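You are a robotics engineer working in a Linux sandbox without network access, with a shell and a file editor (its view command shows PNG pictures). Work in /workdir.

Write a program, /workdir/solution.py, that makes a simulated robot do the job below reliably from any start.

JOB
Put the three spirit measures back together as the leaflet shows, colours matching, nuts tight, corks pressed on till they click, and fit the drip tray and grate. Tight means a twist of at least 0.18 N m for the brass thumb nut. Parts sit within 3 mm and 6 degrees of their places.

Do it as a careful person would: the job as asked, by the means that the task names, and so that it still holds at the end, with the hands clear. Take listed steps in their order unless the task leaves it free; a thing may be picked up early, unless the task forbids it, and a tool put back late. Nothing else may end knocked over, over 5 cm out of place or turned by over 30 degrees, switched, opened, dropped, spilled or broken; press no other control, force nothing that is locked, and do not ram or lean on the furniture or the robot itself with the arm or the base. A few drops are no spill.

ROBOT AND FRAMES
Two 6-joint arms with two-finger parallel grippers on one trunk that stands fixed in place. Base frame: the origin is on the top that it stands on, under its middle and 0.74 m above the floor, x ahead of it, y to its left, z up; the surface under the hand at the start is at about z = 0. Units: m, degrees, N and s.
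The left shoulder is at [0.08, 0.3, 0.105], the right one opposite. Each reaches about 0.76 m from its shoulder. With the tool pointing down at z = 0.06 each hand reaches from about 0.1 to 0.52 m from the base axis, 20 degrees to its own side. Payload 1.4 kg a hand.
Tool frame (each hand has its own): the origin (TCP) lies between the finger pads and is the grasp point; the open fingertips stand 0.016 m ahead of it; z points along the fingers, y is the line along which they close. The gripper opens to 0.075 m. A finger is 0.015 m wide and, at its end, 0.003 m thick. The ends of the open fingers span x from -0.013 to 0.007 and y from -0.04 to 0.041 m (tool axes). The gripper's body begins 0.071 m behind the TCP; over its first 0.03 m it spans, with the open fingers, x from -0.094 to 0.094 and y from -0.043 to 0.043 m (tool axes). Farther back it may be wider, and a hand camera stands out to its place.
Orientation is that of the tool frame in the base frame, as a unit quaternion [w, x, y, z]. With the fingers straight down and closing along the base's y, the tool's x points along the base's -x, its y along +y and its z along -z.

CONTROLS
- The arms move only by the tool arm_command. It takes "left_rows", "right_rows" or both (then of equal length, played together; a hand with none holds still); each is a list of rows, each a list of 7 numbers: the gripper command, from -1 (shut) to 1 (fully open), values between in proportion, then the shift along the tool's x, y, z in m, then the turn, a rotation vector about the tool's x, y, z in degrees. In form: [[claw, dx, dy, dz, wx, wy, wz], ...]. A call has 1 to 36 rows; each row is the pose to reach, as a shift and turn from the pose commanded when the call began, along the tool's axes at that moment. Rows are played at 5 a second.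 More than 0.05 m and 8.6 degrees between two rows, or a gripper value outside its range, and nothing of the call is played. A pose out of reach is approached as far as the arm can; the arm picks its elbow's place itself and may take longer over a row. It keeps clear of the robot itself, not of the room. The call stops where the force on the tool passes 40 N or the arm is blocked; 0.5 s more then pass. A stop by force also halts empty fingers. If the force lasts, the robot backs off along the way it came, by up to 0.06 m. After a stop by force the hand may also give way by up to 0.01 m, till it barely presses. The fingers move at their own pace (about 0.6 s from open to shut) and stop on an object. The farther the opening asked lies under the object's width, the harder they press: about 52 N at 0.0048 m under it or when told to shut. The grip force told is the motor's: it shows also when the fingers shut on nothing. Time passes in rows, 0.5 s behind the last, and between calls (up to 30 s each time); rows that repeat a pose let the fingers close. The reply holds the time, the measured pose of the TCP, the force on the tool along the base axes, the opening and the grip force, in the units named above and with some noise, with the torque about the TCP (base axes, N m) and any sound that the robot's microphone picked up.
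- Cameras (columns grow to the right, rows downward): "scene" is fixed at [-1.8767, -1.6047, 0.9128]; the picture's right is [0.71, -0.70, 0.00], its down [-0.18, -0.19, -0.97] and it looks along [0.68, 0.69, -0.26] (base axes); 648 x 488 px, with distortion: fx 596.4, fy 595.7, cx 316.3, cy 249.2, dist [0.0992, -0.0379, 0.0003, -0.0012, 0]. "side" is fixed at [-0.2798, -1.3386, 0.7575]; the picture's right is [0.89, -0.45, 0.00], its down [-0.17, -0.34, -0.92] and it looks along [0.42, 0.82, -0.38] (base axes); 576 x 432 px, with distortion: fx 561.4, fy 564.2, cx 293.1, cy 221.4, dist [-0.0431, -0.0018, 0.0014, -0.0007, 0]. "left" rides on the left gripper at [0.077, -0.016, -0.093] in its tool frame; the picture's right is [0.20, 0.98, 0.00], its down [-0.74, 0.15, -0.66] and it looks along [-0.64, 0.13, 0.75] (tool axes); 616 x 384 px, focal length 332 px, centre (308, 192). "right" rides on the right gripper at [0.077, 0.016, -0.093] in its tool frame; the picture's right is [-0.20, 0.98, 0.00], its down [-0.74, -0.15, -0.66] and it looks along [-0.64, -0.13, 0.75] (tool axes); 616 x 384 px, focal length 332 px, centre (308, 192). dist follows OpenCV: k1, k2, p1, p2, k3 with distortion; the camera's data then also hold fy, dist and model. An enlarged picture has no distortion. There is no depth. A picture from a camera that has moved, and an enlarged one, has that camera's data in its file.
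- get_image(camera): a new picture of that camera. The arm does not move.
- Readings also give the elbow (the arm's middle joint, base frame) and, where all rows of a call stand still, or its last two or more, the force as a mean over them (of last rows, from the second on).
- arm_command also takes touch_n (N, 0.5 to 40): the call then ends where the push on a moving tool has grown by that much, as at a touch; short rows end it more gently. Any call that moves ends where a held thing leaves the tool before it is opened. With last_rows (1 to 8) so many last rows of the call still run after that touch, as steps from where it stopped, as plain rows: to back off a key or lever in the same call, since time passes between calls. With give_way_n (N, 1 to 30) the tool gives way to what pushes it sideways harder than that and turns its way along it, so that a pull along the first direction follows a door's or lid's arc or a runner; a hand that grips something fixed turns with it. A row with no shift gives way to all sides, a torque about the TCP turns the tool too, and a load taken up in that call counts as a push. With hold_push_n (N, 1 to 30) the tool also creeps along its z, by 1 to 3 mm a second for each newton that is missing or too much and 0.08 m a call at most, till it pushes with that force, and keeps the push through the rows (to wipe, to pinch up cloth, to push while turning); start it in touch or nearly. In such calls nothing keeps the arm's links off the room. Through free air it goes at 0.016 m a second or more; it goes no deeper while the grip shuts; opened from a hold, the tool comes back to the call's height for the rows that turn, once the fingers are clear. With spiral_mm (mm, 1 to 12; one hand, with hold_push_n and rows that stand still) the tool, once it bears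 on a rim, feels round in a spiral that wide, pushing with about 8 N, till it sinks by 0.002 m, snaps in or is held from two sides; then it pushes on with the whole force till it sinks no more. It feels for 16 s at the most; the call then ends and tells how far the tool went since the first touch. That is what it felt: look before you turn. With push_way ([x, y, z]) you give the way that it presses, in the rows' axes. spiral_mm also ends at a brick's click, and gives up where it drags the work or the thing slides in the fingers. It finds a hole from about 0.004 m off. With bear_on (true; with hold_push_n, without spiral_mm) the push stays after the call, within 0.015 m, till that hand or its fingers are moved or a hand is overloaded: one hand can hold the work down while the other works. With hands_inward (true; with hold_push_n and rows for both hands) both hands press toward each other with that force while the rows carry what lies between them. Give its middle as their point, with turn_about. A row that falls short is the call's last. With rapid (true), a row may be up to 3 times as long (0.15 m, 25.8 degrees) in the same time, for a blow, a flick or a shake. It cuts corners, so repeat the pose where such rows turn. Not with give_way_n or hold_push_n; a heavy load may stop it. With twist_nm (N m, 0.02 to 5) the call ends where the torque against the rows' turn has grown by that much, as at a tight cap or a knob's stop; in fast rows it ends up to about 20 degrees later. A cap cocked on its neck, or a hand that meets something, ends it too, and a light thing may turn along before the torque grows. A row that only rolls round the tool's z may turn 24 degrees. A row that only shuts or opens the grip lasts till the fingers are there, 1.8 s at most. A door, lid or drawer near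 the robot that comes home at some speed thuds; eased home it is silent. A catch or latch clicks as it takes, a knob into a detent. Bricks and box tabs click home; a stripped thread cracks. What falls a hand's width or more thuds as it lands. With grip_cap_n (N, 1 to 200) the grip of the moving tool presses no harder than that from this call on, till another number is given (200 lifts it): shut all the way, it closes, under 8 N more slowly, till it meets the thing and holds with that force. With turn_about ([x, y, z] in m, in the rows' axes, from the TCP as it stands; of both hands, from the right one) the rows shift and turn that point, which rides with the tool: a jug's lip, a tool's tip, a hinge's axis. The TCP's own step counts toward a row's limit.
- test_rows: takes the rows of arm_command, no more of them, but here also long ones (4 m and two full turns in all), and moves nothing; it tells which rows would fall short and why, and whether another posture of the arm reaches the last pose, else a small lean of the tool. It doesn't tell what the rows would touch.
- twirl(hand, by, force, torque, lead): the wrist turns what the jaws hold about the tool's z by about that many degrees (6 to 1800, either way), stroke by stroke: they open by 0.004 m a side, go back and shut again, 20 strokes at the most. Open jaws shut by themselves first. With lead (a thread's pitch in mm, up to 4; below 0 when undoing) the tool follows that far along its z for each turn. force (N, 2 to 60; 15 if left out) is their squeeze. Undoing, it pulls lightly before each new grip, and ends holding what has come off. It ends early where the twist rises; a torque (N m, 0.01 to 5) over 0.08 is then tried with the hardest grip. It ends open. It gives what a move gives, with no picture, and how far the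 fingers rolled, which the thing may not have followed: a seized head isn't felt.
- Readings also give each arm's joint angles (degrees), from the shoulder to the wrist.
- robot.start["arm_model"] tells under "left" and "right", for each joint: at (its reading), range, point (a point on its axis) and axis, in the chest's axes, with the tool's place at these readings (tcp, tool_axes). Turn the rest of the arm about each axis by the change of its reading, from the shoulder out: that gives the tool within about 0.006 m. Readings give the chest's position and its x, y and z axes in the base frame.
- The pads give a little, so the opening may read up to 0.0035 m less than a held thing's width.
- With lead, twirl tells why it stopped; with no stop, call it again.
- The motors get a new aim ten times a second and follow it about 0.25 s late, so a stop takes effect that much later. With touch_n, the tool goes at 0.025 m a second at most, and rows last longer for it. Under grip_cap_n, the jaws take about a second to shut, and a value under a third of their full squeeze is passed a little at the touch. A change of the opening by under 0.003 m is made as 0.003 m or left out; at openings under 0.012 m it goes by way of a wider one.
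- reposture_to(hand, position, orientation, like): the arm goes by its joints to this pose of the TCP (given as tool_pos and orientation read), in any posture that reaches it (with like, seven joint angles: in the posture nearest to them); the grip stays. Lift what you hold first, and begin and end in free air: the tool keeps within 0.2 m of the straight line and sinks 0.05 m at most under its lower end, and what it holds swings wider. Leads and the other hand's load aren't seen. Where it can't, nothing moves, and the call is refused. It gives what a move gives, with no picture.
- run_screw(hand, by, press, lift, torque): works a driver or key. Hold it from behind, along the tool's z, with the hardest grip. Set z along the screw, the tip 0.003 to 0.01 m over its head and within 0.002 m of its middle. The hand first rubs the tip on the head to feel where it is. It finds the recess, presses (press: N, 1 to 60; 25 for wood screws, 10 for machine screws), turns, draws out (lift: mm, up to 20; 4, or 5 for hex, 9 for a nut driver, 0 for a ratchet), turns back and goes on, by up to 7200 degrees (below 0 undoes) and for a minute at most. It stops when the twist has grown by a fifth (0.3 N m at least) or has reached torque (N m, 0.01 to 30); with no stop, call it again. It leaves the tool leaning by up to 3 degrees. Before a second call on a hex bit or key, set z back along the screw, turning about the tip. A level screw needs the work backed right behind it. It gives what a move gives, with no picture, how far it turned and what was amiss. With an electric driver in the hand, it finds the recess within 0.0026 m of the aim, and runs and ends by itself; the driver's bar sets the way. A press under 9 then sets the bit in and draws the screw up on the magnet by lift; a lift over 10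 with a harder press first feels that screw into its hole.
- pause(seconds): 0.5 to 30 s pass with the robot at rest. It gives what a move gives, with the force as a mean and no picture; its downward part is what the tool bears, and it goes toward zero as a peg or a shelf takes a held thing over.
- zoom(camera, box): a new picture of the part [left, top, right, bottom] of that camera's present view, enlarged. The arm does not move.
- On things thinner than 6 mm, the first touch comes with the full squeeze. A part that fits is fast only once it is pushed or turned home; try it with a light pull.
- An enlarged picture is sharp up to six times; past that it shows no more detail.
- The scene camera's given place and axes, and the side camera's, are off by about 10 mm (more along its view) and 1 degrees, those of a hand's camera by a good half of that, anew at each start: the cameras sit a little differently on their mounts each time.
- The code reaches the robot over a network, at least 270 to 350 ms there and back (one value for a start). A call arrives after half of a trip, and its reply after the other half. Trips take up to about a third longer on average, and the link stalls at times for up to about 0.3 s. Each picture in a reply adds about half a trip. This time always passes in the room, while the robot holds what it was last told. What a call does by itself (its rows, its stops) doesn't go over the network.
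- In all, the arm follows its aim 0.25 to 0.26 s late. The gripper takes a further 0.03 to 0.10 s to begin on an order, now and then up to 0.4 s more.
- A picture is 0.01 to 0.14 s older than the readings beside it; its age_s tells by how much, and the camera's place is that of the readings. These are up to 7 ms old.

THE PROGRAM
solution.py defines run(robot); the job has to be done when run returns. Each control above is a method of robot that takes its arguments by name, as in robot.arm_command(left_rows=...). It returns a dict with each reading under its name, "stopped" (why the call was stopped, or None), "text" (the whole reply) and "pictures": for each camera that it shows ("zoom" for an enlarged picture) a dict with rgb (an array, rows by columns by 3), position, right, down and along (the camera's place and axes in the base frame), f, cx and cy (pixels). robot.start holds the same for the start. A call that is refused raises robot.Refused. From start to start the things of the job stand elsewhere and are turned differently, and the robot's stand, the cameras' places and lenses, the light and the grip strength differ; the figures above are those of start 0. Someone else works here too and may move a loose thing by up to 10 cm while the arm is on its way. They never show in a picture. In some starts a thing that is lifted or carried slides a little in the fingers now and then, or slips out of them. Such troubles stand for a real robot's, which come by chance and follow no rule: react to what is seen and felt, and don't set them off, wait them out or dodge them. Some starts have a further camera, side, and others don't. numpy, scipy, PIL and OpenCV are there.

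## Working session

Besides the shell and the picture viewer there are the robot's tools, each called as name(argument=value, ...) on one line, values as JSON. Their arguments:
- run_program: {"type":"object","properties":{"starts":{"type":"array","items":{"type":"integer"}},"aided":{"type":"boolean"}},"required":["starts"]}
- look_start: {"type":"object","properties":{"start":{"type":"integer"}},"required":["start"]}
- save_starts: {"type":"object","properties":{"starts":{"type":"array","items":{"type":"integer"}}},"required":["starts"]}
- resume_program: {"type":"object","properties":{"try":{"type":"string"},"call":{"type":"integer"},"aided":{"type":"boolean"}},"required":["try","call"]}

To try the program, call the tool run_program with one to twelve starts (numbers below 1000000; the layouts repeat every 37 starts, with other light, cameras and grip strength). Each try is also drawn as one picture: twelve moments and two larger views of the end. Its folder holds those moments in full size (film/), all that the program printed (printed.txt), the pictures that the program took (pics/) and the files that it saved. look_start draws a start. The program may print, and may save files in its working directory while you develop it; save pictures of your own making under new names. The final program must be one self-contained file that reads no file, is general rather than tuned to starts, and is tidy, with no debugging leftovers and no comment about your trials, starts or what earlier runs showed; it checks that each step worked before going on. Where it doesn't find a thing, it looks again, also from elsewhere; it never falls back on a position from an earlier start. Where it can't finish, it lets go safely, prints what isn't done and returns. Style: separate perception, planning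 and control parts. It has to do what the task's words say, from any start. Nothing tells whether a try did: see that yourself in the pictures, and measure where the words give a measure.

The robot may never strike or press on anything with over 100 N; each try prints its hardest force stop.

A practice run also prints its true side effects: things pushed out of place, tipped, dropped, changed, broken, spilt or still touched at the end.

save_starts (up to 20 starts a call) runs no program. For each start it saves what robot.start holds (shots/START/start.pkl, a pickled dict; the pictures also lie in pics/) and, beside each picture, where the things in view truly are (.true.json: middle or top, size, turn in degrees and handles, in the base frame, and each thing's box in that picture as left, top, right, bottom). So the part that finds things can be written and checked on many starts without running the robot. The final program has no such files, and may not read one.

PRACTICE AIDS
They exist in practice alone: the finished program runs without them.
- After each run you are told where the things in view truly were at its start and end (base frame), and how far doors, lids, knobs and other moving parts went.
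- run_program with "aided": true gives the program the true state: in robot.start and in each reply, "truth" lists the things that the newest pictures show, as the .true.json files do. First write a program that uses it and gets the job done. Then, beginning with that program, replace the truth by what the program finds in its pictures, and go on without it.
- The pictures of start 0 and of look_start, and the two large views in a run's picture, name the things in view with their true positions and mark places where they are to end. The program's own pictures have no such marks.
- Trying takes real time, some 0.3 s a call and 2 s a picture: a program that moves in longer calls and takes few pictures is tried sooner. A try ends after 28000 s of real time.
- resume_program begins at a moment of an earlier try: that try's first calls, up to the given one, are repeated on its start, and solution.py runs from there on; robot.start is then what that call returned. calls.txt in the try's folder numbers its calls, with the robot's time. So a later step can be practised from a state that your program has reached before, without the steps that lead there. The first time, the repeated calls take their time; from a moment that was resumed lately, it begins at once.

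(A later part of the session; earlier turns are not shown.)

```bash
cd /workdir; ls; wc -l src/*.py; cat build.sh; cat tmp/ed.py; cat src/head.py src/geom.py src/track.py
```

```text
__pycache__
build.sh
devlib.py
fake.py
lst.py
mont.py
pics
runs
shots
solution.py
src
start0
tmp
   219 src/arm.py
    91 src/calib.py
   146 src/coll.py
    76 src/dev0.py
    80 src/dev1.py
    59 src/dev2.py
    20 src/e1.py
    33 src/e2.py
    23 src/e3.py
    13 src/e4.py
    17 src/e5.py
    66 src/e6.py
    61 src/e7.py
    67 src/e8.py
    15 src/e9.py
   350 src/find.py
   165 src/geom.py
    11 src/head.py
    38 src/kin.py
    63 src/log.py
   280 src/look.py
   256 src/plan.py
   141 src/scene.py
   212 src/things.py
   300 src/track.py
   398 src/work.py
  3200 total
#!/bin/sh
# usage: build.sh [RESUME python tuple] [STOP_AFTER python string] [extra python line]   (dev build with logging)
cd /workdir/src; for f in head geom track things calib find scene coll plan arm look work log; do cat $f.py; done > ../solution.py
echo "RESUME=${1:-None};STOP_AFTER=${2:-None}" >> ../solution.py
echo "$3" >> ../solution.py
cd ..; python3 -c "import solution"; date
def ed(f,*pairs):
    p='/workdir/src/'+f+'.py';s=open(p).read()
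    for a,b in zip(pairs[::2],pairs[1::2]):
        if '…' in a:
            h,t=a.split('…');assert s.count(h)==1,(f,h,s.count(h));i=s.index(h);j=s.index(t,i+len(h)) if t else len(s);s=s[:i]+b+s[j:]
        else:
            assert s.count(a)==1,(f,a,s.count(a));s=s.replace(a,b)
    open(p,'w').write(s)
"""Puts the bank of three spirit measures together with two arms and their hand cameras."""
import copy
import itertools

import cv2
import numpy as np
from scipy import ndimage
from scipy.spatial.transform import Rotation

HANDS = ('left', 'right')
UP = np.array([0.0, 0.0, 1.0])


# ---------------------------------------------------------------- geometry

def unit(v):
    v = np.asarray(v, float)
    return v / (np.linalg.norm(v, axis=-1, keepdims=True) + 1e-12)


def wrap(angle):
    return (angle + np.pi) % (2 * np.pi) - np.pi


def about(axis, angle):
    """The rotation matrices about axis 0, 1 or 2 for an angle or an array of angles."""
    angle = np.asarray(angle, float)
    i, j = (axis + 1) % 3, (axis + 2) % 3
    R = np.zeros(angle.shape + (3, 3))
    R[..., axis, axis] = 1
    R[..., i, i] = R[..., j, j] = np.cos(angle)
    R[..., j, i] = np.sin(angle)
    R[..., i, j] = -np.sin(angle)
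    return R


def turn_of(R):
    return Rotation.from_matrix(R).as_rotvec()


def turn_by(vector):
    return Rotation.from_rotvec(vector).as_matrix()


def turn_between(a, b):
    """The smallest rotation that takes direction a to direction b."""
    axis = np.cross(a, b)
    return turn_by(unit(axis) * np.arctan2(np.linalg.norm(axis), np.dot(a, b)))


def heading_of(v):
    return np.arctan2(v[1], v[0])


def corners_of(low, high):
    return np.array(list(itertools.product(*zip(low, high))))


class Pose:
    """A rigid transform, or an array of them: p is the origin, the columns of R are the axes."""

    def __init__(self, p=(0, 0, 0), R=None):
        self.p = np.array(p, float)
        self.R = np.eye(3) if R is None else np.array(R, float)

    @staticmethod
    def stack(poses):
        return Pose([pose.p for pose in poses], [pose.R for pose in poses])

    def __len__(self):
        return len(self.p)

    def __getitem__(self, index):
        return Pose(self.p[index], self.R[index])

    def __matmul__(self, other):
        if isinstance(other, Pose):
            return Pose(self.p + (self.R @ other.p[..., None])[..., 0], self.R @ other.R)
        return np.asarray(other, float) @ self.R.T + self.p

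    def inv(self):
        return Pose(-self.R.T @ self.p, self.R.T)

    def shifted(self, d):
        return Pose(self.p + d, self.R)

    def raised(self, height):
        return self.shifted(height * UP)

    def nudged(self, x, pivot):
        """Shifted by x[:3] and turned by the rotation vector x[3:] about the pivot."""
        turn = turn_by(x[3:])
        return Pose(pivot + turn @ (self.p - pivot) + x[:3], turn @ self.R)

    def offset_from(self, other, pivot):
        """The x for which other.nudged(x, pivot) is this pose."""
        turn = self.R @ other.R.T
        return np.r_[self.p - pivot - turn @ (other.p - pivot), turn_of(turn)]

    def toward(self, other, share):
        return self.nudged(share * other.offset_from(self, self.p), self.p)


# ---------------------------------------------------------------- kinematics
# Joints: base yaw, shoulder, elbow, wrist pitch, wrist swing, roll (radians, the same senses for both arms).

ARM_BASE = {'left': np.array([0.06, 0.3, 0.105]), 'right': np.array([0.06, -0.3, 0.105])}
SHOULDER, UPPER_ARM, FOREARM = np.array([0.02, 0, 0]), np.array([0, 0, 0.264]), np.array([0.245, 0, 0.06])
WRIST, HAND = np.array([0.074, 0, 0]), np.array([0.044, 0, 0.1663])
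TOOL_AT_ZERO = np.array([[0, 0, 1.0], [0, 1, 0], [-1, 0, 0]])
JOINT_LOW = np.radians([-148, -88, -88, -88, -88, -118])
JOINT_HIGH = np.radians([148, 118, 80, 88, 88, 118])


def arm_frames(hand, q):
    """For joint angles (..., 6): the places of shoulder, elbow, wrist, swing joint and TCP, and the link axes."""
    q = np.asarray(q, float)
    base = about(2, q[..., 0])
    upper, fore, wrist = (base @ about(1, q[..., 1:n].sum(-1)) for n in (2, 3, 4))
    tool = wrist @ about(2, q[..., 4]) @ about(0, q[..., 5]) @ TOOL_AT_ZERO
    steps = [ARM_BASE[hand] + base @ SHOULDER, upper @ UPPER_ARM, fore @ FOREARM, wrist @ WRIST, tool @ HAND]
    return np.cumsum(steps, axis=0), (base, upper, fore, wrist, tool)


def forward(hand, q):
    places, axes = arm_frames(hand, q)
    return Pose(places[-1], axes[-1])


def jacobian(hand, q):
    """How the TCP shifts and the tool turns for a small turn of each joint."""
    places, (base, _, _, wrist, tool) = arm_frames(hand, q)
    axes = np.array([UP, base[:, 1], base[:, 1], base[:, 1], wrist[:, 2], tool[:, 2]])
    on_axis = np.array([ARM_BASE[hand], *places[:4], places[3]])
    return np.vstack([np.cross(axes, places[-1] - on_axis).T, axes.T])


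def inverse(hand, p, R):
    """Joint angles for tool places (..., 3) and orientations (..., 3, 3); NaN where the arm is too short."""
    w = p - R @ HAND - ARM_BASE[hand]
    yaw = np.arctan2(w[..., 1], w[..., 0])
    rest = about(2, -yaw) @ R @ TOOL_AT_ZERO.T
    swing = np.arcsin(np.clip(rest[..., 1, 0], -1, 1))
    pitch = np.arctan2(-rest[..., 2, 0], rest[..., 0, 0])
    rest = about(2, -swing) @ about(1, -pitch) @ rest
    out = np.hypot(w[..., 0], w[..., 1]) - SHOULDER[0] - WRIST[0] * np.cos(pitch)
    up = w[..., 2] + WRIST[0] * np.sin(pitch)
    span, upper = np.hypot(out, up), UPPER_ARM[2]
    cosine = (upper ** 2 + span ** 2 - FOREARM @ FOREARM) / (2 * upper * span)
    shoulder = np.arctan2(out, up) - np.arccos(np.where(np.abs(cosine) < 1, cosine, np.nan))
    fore = np.arctan2(FOREARM[2], FOREARM[0]) - np.arctan2(up - upper * np.cos(shoulder), out - upper * np.sin(shoulder))
    roll = np.arctan2(rest[..., 2, 1], rest[..., 1, 1])
    return np.stack([yaw, shoulder, fore - shoulder, pitch - fore, swing, roll], axis=-1)


def joint_room(q):
    """Degrees to the nearest joint limit; far below zero where there is no solution."""
    return np.degrees(np.nan_to_num(np.minimum(q - JOINT_LOW, JOINT_HIGH - q).min(-1), nan=-9))


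def tool_axes(heading, lean):
    """Fingers down and closing level, the camera facing 'heading', the fingertips leaning that way by 'lean'."""
    return about(2, heading) @ about(1, np.pi / 2 - np.asarray(lean)) @ TOOL_AT_ZERO


def side_of(hand):
    return 1 if hand == 'right' else -1


def other_than(hand):
    return HANDS[hand == 'left']


def mirrored(hand, degrees):
    """Joint angles for either hand from those of the right one."""
    return np.radians(degrees) * ((-1, 1, 1, 1, -1, -1) if hand == 'left' else 1)


# ---------------------------------------------------------------- perception: fitting shapes to pictures

SLACK = 0.0003              # a solid does not hide what lies this little under its skin
EDGE_CONTRAST = 0.05        # change of log colour per pixel that counts as half an edge


class Shape:
    """Edge samples of a rigid thing, and the solids that may hide them."""

    def __init__(self):
        self.rows = np.zeros((0, 8))    # point, tangent, signed radius of a rounded edge, weight
        self.boxes = []                 # low corner, high corner
        self.posts = []                 # x, y, radius, bottom, top

    def _add(self, points, tangents, radius, weight):
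        ones = np.ones((len(points), 1))
        self.rows = np.vstack([self.rows, np.hstack([points, tangents * ones, radius * ones, weight * ones])])

    def line(self, a, b, radius=0.0, step=0.003, weight=1.0, taper=0.0):
        a, b = np.array(a, float), np.array(b, float)
        n = max(2, round(np.linalg.norm(b - a) / step))
        share = (np.arange(n)[:, None] + 0.5) / n
        for side in (1, -1) if radius else (0,):
            self._add(a + share * (b - a), unit(b - a), side * (radius + taper * share), weight)

    def outline(self, corners, **options):
        for a, b in zip(corners, np.roll(corners, 1, axis=0)):
            self.line(a, b, **options)

    def circle(self, radius, z, x=0.0, y=0.0, step=0.002, weight=1.0):
        t = np.linspace(0, 2 * np.pi, max(12, round(2 * np.pi * radius / step)), endpoint=False)
        self._add(np.c_[x + radius * np.cos(t), y + radius * np.sin(t), z + 0 * t],
                  np.c_[-np.sin(t), np.cos(t), 0 * t], 0.0, weight)

    def cylinder(self, radius, bottom, top, x=0.0, y=0.0, step=0.002, rims=(1, 1), weight=1.0):
        self.line((x, y, bottom), (x, y, top), radius, step, weight)
        for z, rim in zip((bottom, top), rims):
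            if rim:
                self.circle(radius, z, x, y, step, weight * rim)
        self.posts.append((x, y, radius, bottom, top))

    def turned(self, profile, rings, step=0.0012):
        """A round body from its outer profile of (radius, z), with rings of (radius, z, weight) that show on it."""
        for (r0, z0), (r1, z1) in zip(profile, profile[1:]):
            if z1 - z0 > 2 * step:
                self.line((0, 0, z0), (0, 0, z1), r0, step, taper=r1 - r0)
            slices = 1 + int(abs(r1 - r0) / 0.0007) if z1 > z0 else 0
            for a, b in zip(np.arange(slices) / max(slices, 1), np.arange(1, slices + 1) / max(slices, 1)):
                radius = min(r0 + (r1 - r0) * a, r0 + (r1 - r0) * b)
                self.posts.append((0, 0, radius, z0 + (z1 - z0) * a - SLACK * (a > 0), z0 + (z1 - z0) * b + SLACK * (b < 1)))
        for radius, z, weight in rings:
            self.circle(radius, z, step=step, weight=weight)
        return self

    def box(self, low, high, rounding=0.0, step=0.003, weight=1.0):
        ends = np.array([np.add(low, rounding), np.subtract(high, rounding)])
        for axis in range(3):
            if weight and ends[1, axis] - ends[0, axis] > step:
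                for i, j in ((0, 0), (0, 1), (1, 0), (1, 1)):
                    a = np.empty(3)
                    a[axis], a[axis - 1], a[axis - 2] = ends[0, axis], ends[i, axis - 1], ends[j, axis - 2]
                    b = a.copy()
                    b[axis] = ends[1, axis]
                    self.line(a, b, rounding, step, weight)
        self.boxes.append((np.add(low, 0.3 * rounding), np.subtract(high, 0.3 * rounding)))

    def include(self, other, at, weight=1.0):
        rows = other.rows.copy()
        rows[:, :3] += at
        rows[:, 7] *= weight
        self.rows = np.vstack([self.rows, rows[rows[:, 7] > 0]])
        self.boxes += [(low + at, high + at) for low, high in other.boxes]
        self.posts += [(x + at[0], y + at[1], r, z0 + at[2], z1 + at[2]) for x, y, r, z0, z1 in other.posts]

    def edges(self, eye):
        """Where the samples lie as seen from the eye: rounded edges move out to their silhouette."""
        points, tangents, radius = self.rows[:, :3], self.rows[:, 3:6], self.rows[:, 6:7]
        across = np.cross(tangents, points - eye)
        distance = np.linalg.norm(across, axis=1, keepdims=True) + 1e-9
        sine = np.clip(radius / distance, -0.9, 0.9)
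        across /= distance
        return points + radius * (across * np.sqrt(1 - sine ** 2) + np.cross(tangents, across) * sine)

    def hides(self, points, eye):
        """Which of the points the solids hide from the eye."""
        ray = eye - points
        ray[np.abs(ray) < 1e-9] = 1e-9
        hidden = np.zeros(len(points), bool)
        for low, high in self.boxes:
            t0, t1 = (low + SLACK - points) / ray, (high - SLACK - points) / ray
            hidden |= np.minimum(t0, t1).max(1).clip(0) < np.maximum(t0, t1).min(1).clip(None, 1)
        flat = (ray[:, :2] ** 2).sum(1)
        for x, y, radius, bottom, top in self.posts:
            rel = points[:, :2] - (x, y)
            middle = -(rel * ray[:, :2]).sum(1) / flat
            half = np.sqrt(np.maximum(middle ** 2 - ((rel ** 2).sum(1) - (radius - SLACK) ** 2) / flat, 0))
            t0, t1 = (bottom + SLACK - points[:, 2]) / ray[:, 2], (top - SLACK - points[:, 2]) / ray[:, 2]
            hidden |= (np.maximum(middle - half, np.minimum(t0, t1)).clip(0)
                       < np.minimum(middle + half, np.maximum(t0, t1)).clip(None, 1))
        return hidden


class Picture:
    """One picture with its lens; 'camera' is the camera's pose in whichever frame the caller works in."""

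    def __init__(self, data, camera):
        self.rgb = np.asarray(data['rgb'])[:, :, :3]
        self.f, self.centre = data['f'], np.array([data['cx'], data['cy']]) - 0.5
        self.size = np.array(self.rgb.shape[1::-1])
        self.camera, self.maps = camera, {}
        self.blocked = np.zeros(self.rgb.shape[:2], np.uint8)
        self.tone = np.log(cv2.GaussianBlur(self.rgb.astype(np.float32), (0, 0), 0.7) + 20)

    def project(self, points):
        local = self.camera.inv() @ points
        depth = np.maximum(local[..., 2:], 1e-3)
        return self.centre + self.f * local[..., :2] / depth

    def ray(self, pixels):
        xy = (np.asarray(pixels, float) - self.centre) / self.f
        return np.concatenate([xy, np.ones(xy.shape[:-1] + (1,))], axis=-1) @ self.camera.R.T

    def on_level(self, pixels, z):
        ray = self.ray(pixels)
        return self.camera.p + ray * ((z - self.camera.p[2]) / ray[..., 2:])

    def shows(self, pixels, border=3):
        """Which of the pixels lie in the picture and clear of the hand."""
        inside = ((pixels >= border) & (pixels <= self.size - 1 - border)).all(-1)
        u, v = np.clip(pixels, 0, self.size - 1).round().astype(int).T
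        return inside & (self.blocked[v, u].T == 0)

    def block(self, points, grow=0.0):
        """Marks the outline of a convex body, given by its corners, as hidden."""
        local = self.camera.inv() @ points
        local = local[local[:, 2] > 0.005]
        if len(local) > 2:
            pixels = np.clip(self.centre + self.f * local[:, :2] / local[:, 2:], -2e4, 2e4)
            hull = cv2.convexHull(pixels.round().astype(np.int32))
            cv2.fillConvexPoly(self.blocked, hull, 1)
            cv2.polylines(self.blocked, [hull], True, 1, 3 + round(2 * grow * self.f / local[:, 2].mean()))

    def block_balls(self, centres, radii, within):
        """Marks those of the balls as hidden that are nearer than 'within'."""
        for centre, radius in zip(self.camera.inv() @ centres, radii):
            if 0.02 < centre[2] and np.linalg.norm(centre) < within:
                pixel = self.centre + self.f * centre[:2] / centre[2]
                cv2.circle(self.blocked, pixel.round().astype(int).tolist(), int(self.f * (radius + 0.001) / centre[2]), 1, -1)

    def without(self, *bodies, grow=0.0):
        """A copy in which these convex bodies count as hidden as well."""
        picture = copy.copy(self)
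        picture.blocked = self.blocked.copy()
        for corners in bodies:
            picture.block(corners, grow)
        return picture

    def sample(self, image, pixels):
        pixels = pixels.astype(np.float32)
        return cv2.remap(image, pixels[..., 0], pixels[..., 1], cv2.INTER_LINEAR, borderMode=cv2.BORDER_REPLICATE)

    def edge_strength(self, pixels, normals, reach):
        """Contrast across each sample's edge at whole steps from -reach to reach along its normal."""
        steps = np.arange(-reach - 1, reach + 2)[None, :, None]
        line = pixels[:, None] + steps * normals[:, None]
        along = normals[:, None, ::-1] * (1.3, -1.3)
        profile = sum(self.sample(self.tone, line + k * along) for k in (-1, 0, 1)) / 3
        strength = np.linalg.norm(profile[:, 2:] - profile[:, :-2], axis=2) / 2
        return strength * self.shows(line[:, 1:-1].reshape(-1, 2), 1).reshape(strength.shape)

    def edge_maps(self, scale):
        """At that scale, for eight directions, how much each pixel looks like an edge across that direction."""
        if scale not in self.maps:
            tone = cv2.resize(self.tone, None, fx=scale, fy=scale, interpolation=cv2.INTER_AREA)
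            gx, gy = cv2.Sobel(tone, -1, 1, 0) / 8, cv2.Sobel(tone, -1, 0, 1) / 8
            xx, xy, yy = (gx * gx).sum(2), (gx * gy).sum(2), (gy * gy).sum(2)
            angles = np.arange(8, dtype=np.float32)[:, None, None] * np.float32(np.pi / 8)
            across = np.sqrt(np.abs(xx * np.cos(angles) ** 2 + xy * np.sin(2 * angles) + yy * np.sin(angles) ** 2))
            strength = np.maximum(across - np.roll(across, 4, axis=0), 0)
            self.maps[scale] = strength / (strength + EDGE_CONTRAST)
        size = self.maps[scale].shape[:0:-1]
        clear = cv2.resize(self.blocked.astype(np.float32), size, interpolation=cv2.INTER_AREA) == 0
        return [cv2.GaussianBlur(np.where(clear, edges, np.float32(0.15)), (0, 0), 1.0) for edges in self.maps[scale]]

    def view_of(self, shape, pose):
        """The visible edge samples of a shape: indices, points, pixels and unit normals in the picture."""
        eye = pose.inv() @ self.camera.p
        local = shape.edges(eye)
        points = pose @ local
        pixels = self.project(points)
        index = np.flatnonzero(self.shows(pixels) & ((points - self.camera.p) @ self.camera.R[:, 2] > 0.02))
        index = index[~shape.hides(local[index], eye)]
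        tangents = unit(self.project(points[index] + 1e-4 * shape.rows[index, 3:6] @ pose.R.T) - pixels[index])
        return index, points[index], pixels[index], tangents[:, ::-1] * (1, -1)


def best_shifts(picture, shape, poses, reach, covariance):
    """The poses, each moved across the view by up to reach (m) to where its edges fit the picture best; the best first.

    Along the line of sight they are put where the covariance of the place makes it likeliest."""
    shown = picture.view_of(shape, poses[0])[1]
    local = picture.camera.inv() @ (shown.mean(0) if len(shown) else poses[0].p)
    depth = max(0.03, local[2])
    across = np.c_[np.eye(2), -local[:2] / depth] @ picture.camera.R.T
    to_space = covariance @ across.T @ np.linalg.inv(across @ covariance @ across.T)
    span = reach * picture.f / depth
    scale = 0.75 ** max(0, round(np.log(24 / span) / np.log(0.75)))
    k = int(span * scale) + 1
    grid = np.mgrid[-k:k + 1, -k:k + 1].reshape(2, -1).T
    shifts, liking = grid @ to_space.T * depth / picture.f / scale, 1 - 0.1 * (grid ** 2).sum(1) / k ** 2
    steps = (shifts @ picture.camera.R).T[:, :, None].astype(np.float32)
    maps = np.pad(picture.edge_maps(scale), ((0, 0), (1, 1), (1, 1)), constant_values=0.15)
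    found = [(0.0, poses[0])]
    for pose in poses:
        index, points, _, normals = picture.view_of(shape, pose)
        if len(index) >= 8:
            x, y, z = (picture.camera.inv() @ points).T[:, None].astype(np.float32) + steps
            zoom = np.float32(scale * picture.f) / z.clip(0.01)
            u, v = ((along * zoom + np.float32((middle + 0.5) * scale + 1)).clip(0, size - 1).astype(np.int32)
                    for along, middle, size in zip((x, y), picture.centre, maps.shape[:0:-1]))
            bins = np.round(np.arctan2(normals[:, 1], normals[:, 0]) * 8 / np.pi).astype(np.int32) % 8
            weights = shape.rows[index, 7].astype(np.float32)
            score = maps.take((bins * maps.shape[1] + v) * maps.shape[2] + u) @ weights * liking / (weights.sum() + 10)
            found.append((score.max(), pose.shifted(shifts[score.argmax()])))
    return [pose for _, pose in sorted(found, key=lambda pair: -pair[0])]


def match_edges(picture, shape, pose, blur):
    """Pairs each visible sample with the picture's likeliest edge within about 'blur' pixels."""
    index, points, pixels, normals = picture.view_of(shape, pose)
    if not len(index):
        return index, points, pixels, normals, np.zeros(0), np.zeros(0)
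    reach = int(2.5 * blur) + 2
    strength = picture.edge_strength(pixels, normals, reach)
    before, here, after = strength[:, :-2], strength[:, 1:-1], strength[:, 2:]
    peak = (here >= before) & (here > after) & (before > 0) & (after > 0)
    offsets = np.arange(1 - reach, reach) + 0.5 * (before - after) / np.minimum(before + after - 2 * here, -1e-6)
    odds = peak * here ** 2 / (here ** 2 + EDGE_CONTRAST ** 2) * np.exp(-0.5 * (np.where(peak, offsets, 0) / blur) ** 2)
    best = (np.arange(len(index)), odds.argmax(1))
    return index, points, pixels, normals, np.where(odds[best] > 0, offsets[best], 0), odds[best]


class Fit:
    """A fitted pose, what the pictures alone tell about it, and the share of the shape's edges that were found."""

    def __init__(self, pose, pivot, information, support, count):
        self.pose, self.pivot, self.information, self.support, self.count = pose, pivot, information, support, count


def covariance_of(spread):
    spread = np.asarray(spread, float)
    return spread if spread.ndim == 2 else np.diag(spread ** 2)


def fit_shape(pictures, shape, guess, spread, pivot=None, reach=0.003, starts=None, blur=0.0015):
    """Fits a shape's pose to pictures. The guess holds within 'spread' (six deviations or their covariance).

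    It first seeks as far as 'reach' round the starts, or round the guess."""
    covariance = covariance_of(spread)
    pose = best_shifts(pictures[0], shape, starts or [guess], reach, covariance[:3, :3])[0]
    if reach > 0.015:
        pose = best_shifts(pictures[0], shape, [pose], reach / 3, covariance[:3, :3])[0]
    return refine(pictures, shape, pose, guess, covariance, guess.p if pivot is None else pivot, blur)


def seek_shape(pictures, shape, guess, spread, pivot, reach):
    """Like fit_shape, for a shape that fits fairly well in wrong poses too: many poses within the spread compete."""
    covariance = covariance_of(spread)
    nudges = np.random.default_rng(0).multivariate_normal(np.zeros(6), covariance, 60) * np.linspace(0, 1.5, 60)[:, None]
    sight = unit(pivot - pictures[0].camera.p)
    starts = [guess.nudged(np.r_[sight * (x[:3] @ sight), x[3:]], pivot) for x in nudges]
    fits = [refine(pictures, shape, pose, guess, covariance, pivot, 0.0015)
            for pose in best_shifts(pictures[0], shape, starts, reach, covariance[:3, :3])[:8]]
    misses = np.array([fit.pose.offset_from(guess, pivot) for fit in fits])
    unlikely = (misses @ np.linalg.inv(covariance) * misses).sum(1)
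    return fits[np.argmax([fit.support for fit in fits] - 0.003 * unlikely)]


def refine(pictures, shape, pose, guess, covariance, pivot, blur):
    """Draws the shape's edges from that pose onto those of the pictures, minding the guess and its covariance."""
    prior = np.linalg.inv(covariance)
    for share in (1, 1, 0.7, 0.5, 0.35, 0.25, 0.15, 0, 0, 0):
        information, pull, found, total, count = np.zeros((6, 6)), np.zeros(6), 0.0, 1e-9, 0
        for picture in pictures:
            pixel = np.linalg.norm(pose @ shape.rows[:, :3].mean(0) - picture.camera.p) / picture.f
            width = max(share * blur / pixel, 0.00025 / pixel, 1.0)
            index, points, pixels, normals, offsets, odds = match_edges(picture, shape, pose, width)
            local = picture.camera.inv() @ points
            slope = np.c_[normals, -(normals * local[:, :2]).sum(1) / local[:, 2]] * picture.f / local[:, 2:]
            slope = slope @ picture.camera.R.T
            jacobian = np.c_[slope, np.cross(points - pivot, slope)]
            weight = odds * shape.rows[index, 7]
            information += jacobian.T @ (jacobian * weight[:, None]) / (2 * width) ** 2
            pull += jacobian.T @ (weight * offsets) / (2 * width) ** 2
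            found, total, count = found + weight.sum(), total + shape.rows[index, 7].sum(), count + len(index)
        step = np.linalg.solve(information + prior, pull - prior @ pose.offset_from(guess, pivot))
        pose = pose.nudged(step, pivot)
    return Fit(pose, pivot, information, found / total, count)
```

```bash
cd /workdir; cat src/things.py src/calib.py
```

```text
# ---------------------------------------------------------------- the things of the job
# Station frame: the origin is on the table under the green rod, x points to the back, y to the red rod.

COLOURS = ('red', 'green', 'yellow')
ROD_Y = {'red': 0.085, 'green': 0.0, 'yellow': -0.085}
ROD_TOP = {'red': 0.1893, 'green': 0.2033, 'yellow': 0.2233}
PIN_LENGTH, THREAD_LENGTH = 0.0245, 0.01
PLATE_LOW, PLATE_HIGH = (-0.102, -0.1342, 0.0), (0.039, 0.1342, 0.0056)
BEAM_LOW, BEAM_HIGH = (-0.0276, -0.1243, 0.0534), (0.0276, 0.1243, 0.078)
SEAT_RADIUS, SEAT_TOP = 0.01524, 0.0944
RIB_TOP, TRAY_X = 0.0097, -0.0698
CORNERS = ((1, 1), (1, -1), (-1, -1), (-1, 1))


def rod_shape(colour):
    top = ROD_TOP[colour]
    thread = top - PIN_LENGTH - THREAD_LENGTH
    shape = Shape()
    shape.cylinder(SEAT_RADIUS, BEAM_HIGH[2], 0.0911, rims=(0.5, 1))
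    shape.circle(0.0134, SEAT_TOP)
    shape.posts.append((0, 0, 0.0134, 0.0911, SEAT_TOP))
    shape.cylinder(0.00397, SEAT_TOP, thread, rims=(0, 0), step=0.0025)
    shape.cylinder(0.00394, thread, top - PIN_LENGTH, rims=(0, 0), weight=0.5)
    shape.cylinder(0.0028, top - 0.023, top - 0.0013, rims=(0, 0.5), step=0.0015)
    shape.circle(0.002, top)
    return shape


def base_shape():
    """The station with nothing on it."""
    shape = Shape()
    shape.box(PLATE_LOW, PLATE_HIGH, weight=0)
    (front, right, _), (back, left, top) = PLATE_LOW, PLATE_HIGH
    for x in (front, back):
        shape.line((x, right + 0.008, top), (x, left - 0.008, top), step=0.006)
    shape.box(BEAM_LOW, BEAM_HIGH, rounding=0.0016, step=0.004)
    for side in (1, -1):
        shape.line((front + 0.008, side * left, top), (back - 0.008, side * left, top), step=0.004)
        shape.box((-0.02, side * 0.11 - 0.008, 0), (0.02, side * 0.11 + 0.008, BEAM_LOW[2]), weight=0)
        for x, y, half in ((TRAY_X, 0.113, (0.014, 0.0017)), (-0.1003, 0.075, (0.0017, 0.014)),
                           (-0.0393, 0.075, (0.0017, 0.014))):
            middle = np.array([x, side * y])
            shape.box((*middle - half, top), (*middle + half, RIB_TOP), step=0.0042)
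    for colour, y in ROD_Y.items():
        shape.include(rod_shape(colour), np.array([0, y, 0]))
        shape.outline([(-0.0282, y + 0.019 + i * 0.0082, 0.0654 + j * 0.00745) for i, j in CORNERS])
        shape.line((-0.028, y, 0.0613), (-0.046, y, 0.0613), 0.0039)
        shape.box((-0.052, y - 0.003, 0.0466), (-0.027, y + 0.003, 0.0646), weight=0)
    return shape


# Fingers, in the tool frame, with y counted outward from the pad.
FINGER_EDGES = np.array([
    [[3.3, 0, 16], [-7.4, 0, 16.1]], [[-7.4, 0, 16.1], [-23.7, 0, -2.1]], [[3.3, 0, 16], [3.6, 2.2, 16.5]],
    [[3.6, 3.1, 15.6], [3.8, 7.7, -11.3]], [[3.8, 7.7, -11.3], [2.3, 13.1, -22.6]]]) / 1000
FINGER_HULLS = [np.array(corners) / 1000 for corners in (
    [[3.5, 0, 16.5], [-7.5, 0, 16.5], [3.6, 3.2, 16.5], [-7.5, 3.2, 16.5],
     [3.8, 0, -11], [3.8, 7.8, -11], [-32, 0, -11], [-32, 7.8, -11]],
    [[3.8, 0, -11], [3.8, 7.8, -11], [-32, 0, -11], [-32, 7.8, -11],
     [3.8, 2, -70], [3.8, 25, -70], [0, 27, -48], [-85, 2, -70], [-85, 25, -70]])]
PALM_HULL = corners_of((-0.094, -0.045, -0.1), (0.007, 0.045, -0.068))
FINGER_TIP = np.array([[0.0033, 0, 0.016], [-0.0074, 0, 0.016]])
FULL_OPENING = 0.075


def fingers_shape(gap):
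    shape = Shape()
    for side in (1, -1):
        for a, b in (FINGER_EDGES + (0, gap / 2, 0)) * (1, side, 1):
            shape.line(a, b, step=0.0015)
    return shape


def nominal_mount(hand):
    """The hand camera's pose in the tool frame, as built."""
    side = side_of(hand)
    right, along = unit([-0.2022 * side, 0.9793, 0]), unit([-0.6428, -0.1327 * side, 0.7545])
    return Pose((0.0775, 0.016 * side, -0.0935), np.c_[right, np.cross(along, right), along])


class Kind:
    """A sort of part. Its frame stands in the middle of its foot, z up as it sits when fitted.

    grasps are tool poses in that frame, symmetries the poses in which the part looks the same, and rests the
    ways it can lie on the table. It is held by a place 'width' wide, with 'squeeze' newtons."""

    def __init__(self, name, colour, shape, half_size, height, width, squeeze, grasps, symmetries, rests):
        self.name, self.colour, self.shape, self.half_size, self.height = name, colour, shape, np.array(half_size), height
        self.width, self.squeeze, self.rests = width, squeeze, rests
        self.grasps, self.symmetries = Pose.stack(grasps), Pose.stack(symmetries)
        self.round = half_size[0] == half_size[1]
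        self.middle = np.array([0, 0, height / 2])
        around = np.radians(np.arange(0, 360, 30 if self.round else 90) + 45)
        rim = np.c_[np.cos(around), np.sin(around)] * half_size * (1.04 if self.round else 2 ** 0.5)
        self.hull = np.array([(x, y, z) for x, y in rim for z in (0, height)])
        cells = [max(1, round(size / 0.016)) for size in (2 * half_size[0], 2 * half_size[1], height)]
        grid = itertools.product(*[(np.arange(n) + 0.5) / n - 0.5 for n in cells])
        self.cells = np.array([c for c in grid if not self.round or np.hypot(*c[:2]) < 0.4]) * (*2 * self.half_size, height)
        self.cells += self.middle
        self.cell_radius = min(0.011, 0.7 * height)

    def width_in(self, grasp):
        """How wide the part is between the fingers, for a tool pose in its frame or an array of them."""
        return np.where(np.abs(grasp.R[..., 2, 1]) > 0.7, self.height, self.width)


def grasp_at(point, heading, lean, floor, depth=0.009):
    """The tool with the given point between its pads, raised where its tips would reach below 'floor'."""
    tool = Pose(point, tool_axes(heading, lean)) @ Pose((0.003, 0, -depth))
    return tool.raised(max(0.0, floor - (tool @ FINGER_TIP)[:, 2].min()))


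def round_kind(name, colour, profile, rings, squeeze, hold, floor, depth=0.009, reversible=True, more_grasps=()):
    radius, height = np.max(profile, axis=0)
    grasps = [grasp_at((0, 0, hold), 0, lean, floor, depth) for lean in LEANS] + list(more_grasps)
    turned_over = Pose((0, 0, height), about(1, np.pi))
    spins = [Pose(R=about(2, spin)) for spin in np.radians(np.arange(0, 360, 10))]
    rests = [Pose(), Pose((-height / 2, 0, radius), about(1, np.pi / 2))] + [turned_over] * (not reversible)
    return Kind(name, colour, Shape().turned(profile, rings), (radius, radius), height, 2 * radius, squeeze, grasps,
                spins, rests)


def drum_kind(name, colour, radius, height, chamfer, hole, squeeze, floor):
    low, high = chamfer, height - chamfer
    rings = [(radius, low, 1), (radius, high, 1), (radius - chamfer, height, 0.4), (radius - chamfer, 0, 0.4),
             (hole, height, 1), (hole, 0, 1)]
    profile = [(radius - chamfer, 0), (radius, low), (radius, high), (radius - chamfer, height)]
    return round_kind(name, colour, profile, rings, squeeze, height / 2, floor)


def tube_kind(colour, height):
    radius = 0.01955
    rings = [(radius, z, weight) for edge, weight in ((0, 0.3), (BAND[0], 1), (BAND[1], 1)) for z in (edge, height - edge)]
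    return round_kind(colour + ' tube', colour, [(radius, 0), (radius, height)], rings, 20, height - 0.028, 0.01, depth=0.005)


def head_kind(colour):
    profile = [(0.015, 0), (0.015, 0.002), (0.0152, 0.004), (0.0152, 0.0075), (0.02145, 0.0075), (0.02145, 0.0194), (0.0209, 0.02)]
    rings = [(0.02145, 0.0075, 1), (0.02145, 0.0194, 1), (0.0209, 0.02, 0.4), (0.00555, 0.02, 1), (0.0145, 0, 0.3)]
    return round_kind(colour + ' head', colour, profile, rings, 30, 0.0135, 0.005, reversible=False)


def cork_kind():
    profile = [(0.0112, 0), (0.01155, 0.0174), (0.0089, 0.0298)]
    rings = [(0.0112, 0, 1), (0.01155, 0.0174, 0.5), (0.0089, 0.0298, 1), (0.0042, 0, 1), (0.0028, 0.0298, 1)]
    by_ends = [Pose((0, 0, 0.0149), about(0, turn)) @ Pose((0.003, 0, -0.009)) for turn in (np.pi / 2, -np.pi / 2)]
    return round_kind('cork', 'tan', profile, rings, 200, 0.011, 0.002, reversible=False, more_grasps=by_ends)


def long_kind(name, shape, half_size, height, width, holds, floor):
    """Each hold is a point and the heading of the thin wall or the edges that are pinched there."""
    grasps = [grasp_at(point, heading + turn, lean, floor) for point, heading in holds for turn in (0, np.pi)
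              for lean in np.radians(np.arange(-60, 61, 10))]
    return Kind(name, None, shape, half_size, height, width, 200, grasps, [Pose(), Pose(R=about(2, np.pi))], [Pose()])


def tray_kind():
    (x, y), top, bead, wall, floor = (0.02715, 0.11), 0.0172, 0.001, 0.0029, 0.0037
    shape = Shape()
    shape.box((-x, -y, 0), (x, y, floor), bead, weight=0)
    for side in (1, -1):
        shape.box((side * (x - bead) - bead, -y, 0), (side * (x - bead) + bead, y, top), bead, weight=0)
        shape.box((-x, side * (y - bead) - bead, 0), (x, side * (y - bead) + bead, top), bead, weight=0)
        for inset, z, radius, weight in ((bead, top - bead, bead, 1), (bead, bead, bead, 1), (wall, floor, 0, 0.5)):
            shape.line((side * (x - inset), -0.104, z), (side * (x - inset), 0.104, z), radius, 0.004, weight)
            shape.line((-0.021, side * (y - inset), z), (0.021, side * (y - inset), z), radius, 0.002, 1.5 * weight)
    holds = [((-0.026, along, 0.013), np.pi / 2) for along in np.arange(-3, 4) * 0.025]
    holds += [((-0.004, along, 0.013), 0) for along in (0.1087, -0.1087)]
    return long_kind('tray', shape, (x, y), top, 0.003, holds, 0.0065)


def grate_kind():
    shape, half, end, top = Shape(), 0.0027, 0.1055, 0.0128
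    for x in np.arange(-2, 3) * 0.01028:
        shape.box((x - half, -end, GRATE_LEGS), (x + half, end, top), weight=0)
        for side in (1, -1):
            shape.line((x + side * half, -0.103, top), (x + side * half, 0.103, top), step=0.006)
            shape.line((x - 0.0018, side * end, top), (x + 0.0018, side * end, top), weight=2)
    for y in (0.0426, -0.0426):
        shape.box((-0.0014, y - 0.0109, top), (0.0014, y + 0.0109, 0.026), step=0.0021, weight=1.5)
    for y in np.add.outer((-0.1006, 0, 0.1006), (-0.0019, 0.0019)).ravel():
        shape.line((-0.021, y, GRATE_LEGS), (0.021, y, GRATE_LEGS), step=0.002)
    return long_kind('grate', shape, (0.0233, end), 0.026, 0.022, [((0, 0.0426, 0.021), 0)], 0.0148)


SPIGOT, TRAY_FLOOR, GRATE_LEGS = 0.007, 0.003, 0.01
NUT_REST, CORK_GAP = 0.008, 0.0053      # a loose nut over its head; a pressed cork over its nut
PITCH = 0.00125
BAND = (0.0112, 0.0158)         # of a tube, from either end
LEANS = np.radians(np.arange(-175, 181, 5))
RING = drum_kind('ring', 'orange', 0.02205, 0.008, 0.0005, 0.0157, 8, 0.001)
FLOAT = drum_kind('float', 'blue', 0.0105, 0.0171, 0.0006, 0.00585, 25, 0.003)
NUT = drum_kind('nut', 'yellow', 0.0133, 0.012, 0.0004, 0.0053, 25, 0.0025)
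TUBES = {colour: tube_kind(colour, height) for colour, height in zip(COLOURS, (0.055, 0.069, 0.089))}
HEADS = {colour: head_kind(colour) for colour in COLOURS}
CORK, TRAY, GRATE = cork_kind(), tray_kind(), grate_kind()
NEEDED = {**dict.fromkeys((RING, FLOAT, NUT, CORK), 3), **dict.fromkeys((*TUBES.values(), *HEADS.values(), TRAY, GRATE), 1)}

# The leaflet's steps. A place is the colour of a rod, or the front of the station.
STEPS = [(kinds[colour] if isinstance(kinds, dict) else kinds, colour)
         for kinds in (RING, FLOAT, TUBES, HEADS, NUT, CORK) for colour in COLOURS] + [(TRAY, 'front'), (GRATE, 'front')]


def goal_of(kind, place):
    """Where a part belongs, in the station's frame."""
    if not kind.round:
        return Pose((TRAY_X, 0, PLATE_HIGH[2] + TRAY_FLOOR * (kind is GRATE)))
    stack = [RING, TUBES[place], HEADS[place], NUT, CORK]
    feet = np.cumsum([BEAM_HIGH[2], RING.height, stack[1].height - SPIGOT, stack[2].height, NUT.height + CORK_GAP])
    return Pose((0, ROD_Y[place], SEAT_TOP if kind is FLOAT else feet[stack.index(kind)]))


# ---------------------------------------------------------------- perception: where the hands truly are

def gravity_torques(hand, q):
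    """Roughly what the arm's weight puts on each joint (N m)."""
    (shoulder, elbow, wrist, swing, tcp), axes = arm_frames(hand, q)
    masses = [((shoulder + elbow) / 2, 1.3), ((elbow + wrist) / 2, 1.3), (swing + axes[3] @ (0, 0, 0.04), 0.4),
              (tcp + axes[4] @ (-0.04, 0, -0.115), 0.9)]
    pitch = axes[0][:, 1]
    joints = [(shoulder, pitch, 0), (elbow, pitch, 1), (wrist, pitch, 2), (swing, axes[3][:, 2], 3),
              (swing, axes[4][:, 2], 3)]
    return np.array([0.0] + [9.81 * np.cross(UP, sum(m * (c - place) for c, m in masses[first:])) @ axis
                             for place, axis, first in joints])


class Calibration:
    """A Kalman filter for the station's place and for how the links stray from the joint readings.

    Each joint has an offset, a give under gravity, a play, and a part that holds for the present posture only."""

    LOCAL = np.radians([0.2, 0.25, 0.25, 0.35, 0.35, 0.35])
    SPREAD = np.r_[np.radians([1, 1, 1, 2.5, 2.5, 2.5, 0, 0.15, 0.15, 0.7, 0.7, 0.7, 0, 0, 0, 0.3, 0.3, 0.3]), LOCAL]
    FIT_NOISE = np.diag([0.00015] * 3 + [0.001] * 3) ** 2

    def __init__(self):
        size = len(self.SPREAD)
        self.slots = {hand: 3 + size * i + np.arange(size) for i, hand in enumerate(HANDS)}
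        self.state = np.zeros(3 + 2 * size)
        self.covariance = np.diag(np.r_[0.02, 0.02, 0.06, self.SPREAD, self.SPREAD] ** 2)
        self.mounts = {hand: nominal_mount(hand) for hand in HANDS}

    @property
    def station(self):
        return Pose((*self.state[:2], 0), about(2, self.state[2]))

    def place_station(self, pose):
        self.state[:3] = (*pose.p[:2], heading_of(pose.R[:, 0]))

    @staticmethod
    def terms(hand, q):
        load = gravity_torques(hand, q)
        return np.hstack([np.eye(6), np.diag(load), np.diag(np.tanh(load / 0.1)), np.eye(6)])

    def stray(self, hand, q):
        return self.terms(hand, q) @ self.state[self.slots[hand]]

    def tool(self, hand, reading):
        return forward(hand, reading + self.stray(hand, reading))

    def camera(self, hand, reading):
        return self.tool(hand, reading) @ self.mounts[hand]

    def moved(self, hand, distance):
        """The farther the hand has gone, the less of the last posture's own error is left."""
        local, kept = self.slots[hand][-6:], np.exp(-distance / 0.25)
        self.state[local] *= kept
        self.covariance[local] *= kept
        self.covariance[:, local] *= kept
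        self.covariance[local, local] += (1 - kept ** 2) * self.LOCAL ** 2

    def apparent_shift(self, hand, reading, pivot):
        """How each entry of the state shifts and turns the station about the pivot, as this camera sees it."""
        effect = np.zeros((6, len(self.state)))
        effect[0, 0] = effect[1, 1] = effect[5, 2] = 1
        effect[:3, 2] = np.cross(UP, pivot - self.station.p)
        joints = jacobian(hand, reading)
        joints[:3] += np.cross(joints[3:].T, pivot - forward(hand, reading).p).T
        effect[:, self.slots[hand]] = -joints @ self.terms(hand, reading)
        return effect

    def spread(self, hand, reading, pivot):
        effect = self.apparent_shift(hand, reading, pivot)
        return effect @ self.covariance @ effect.T + self.FIT_NOISE

    def learn(self, hand, reading, fit):
        """Takes in a fit of the station that was made with this filter's station as guess and its spread."""
        spread = self.spread(hand, reading, fit.pivot)
        gain = self.covariance @ self.apparent_shift(hand, reading, fit.pivot).T @ np.linalg.inv(spread)
        self.state += gain @ fit.pose.offset_from(self.station, fit.pivot)
        self.covariance -= gain @ (spread - np.linalg.inv(np.linalg.inv(spread) + fit.information)) @ gain.T


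def fit_mount(hand, pictures):
    """Where the camera sits on the hand, from pictures of the open fingers that are set in the tool frame."""
    mount, shape = nominal_mount(hand), fingers_shape(FULL_OPENING)
    spread = [0.005] * 3 + [0.004] * 3
    fits = [fit_shape(pictures, shape, Pose(), spread, mount.p, reach=0.014, starts=[Pose(mount.R[:, 2] * depth)], blur=0.001)
            for depth in (-0.008, -0.004, 0.0, 0.004, 0.008)]
    best = max(fits, key=lambda fit: fit.support)
    return best.pose.inv() @ mount if best.support > 0.55 else None
```

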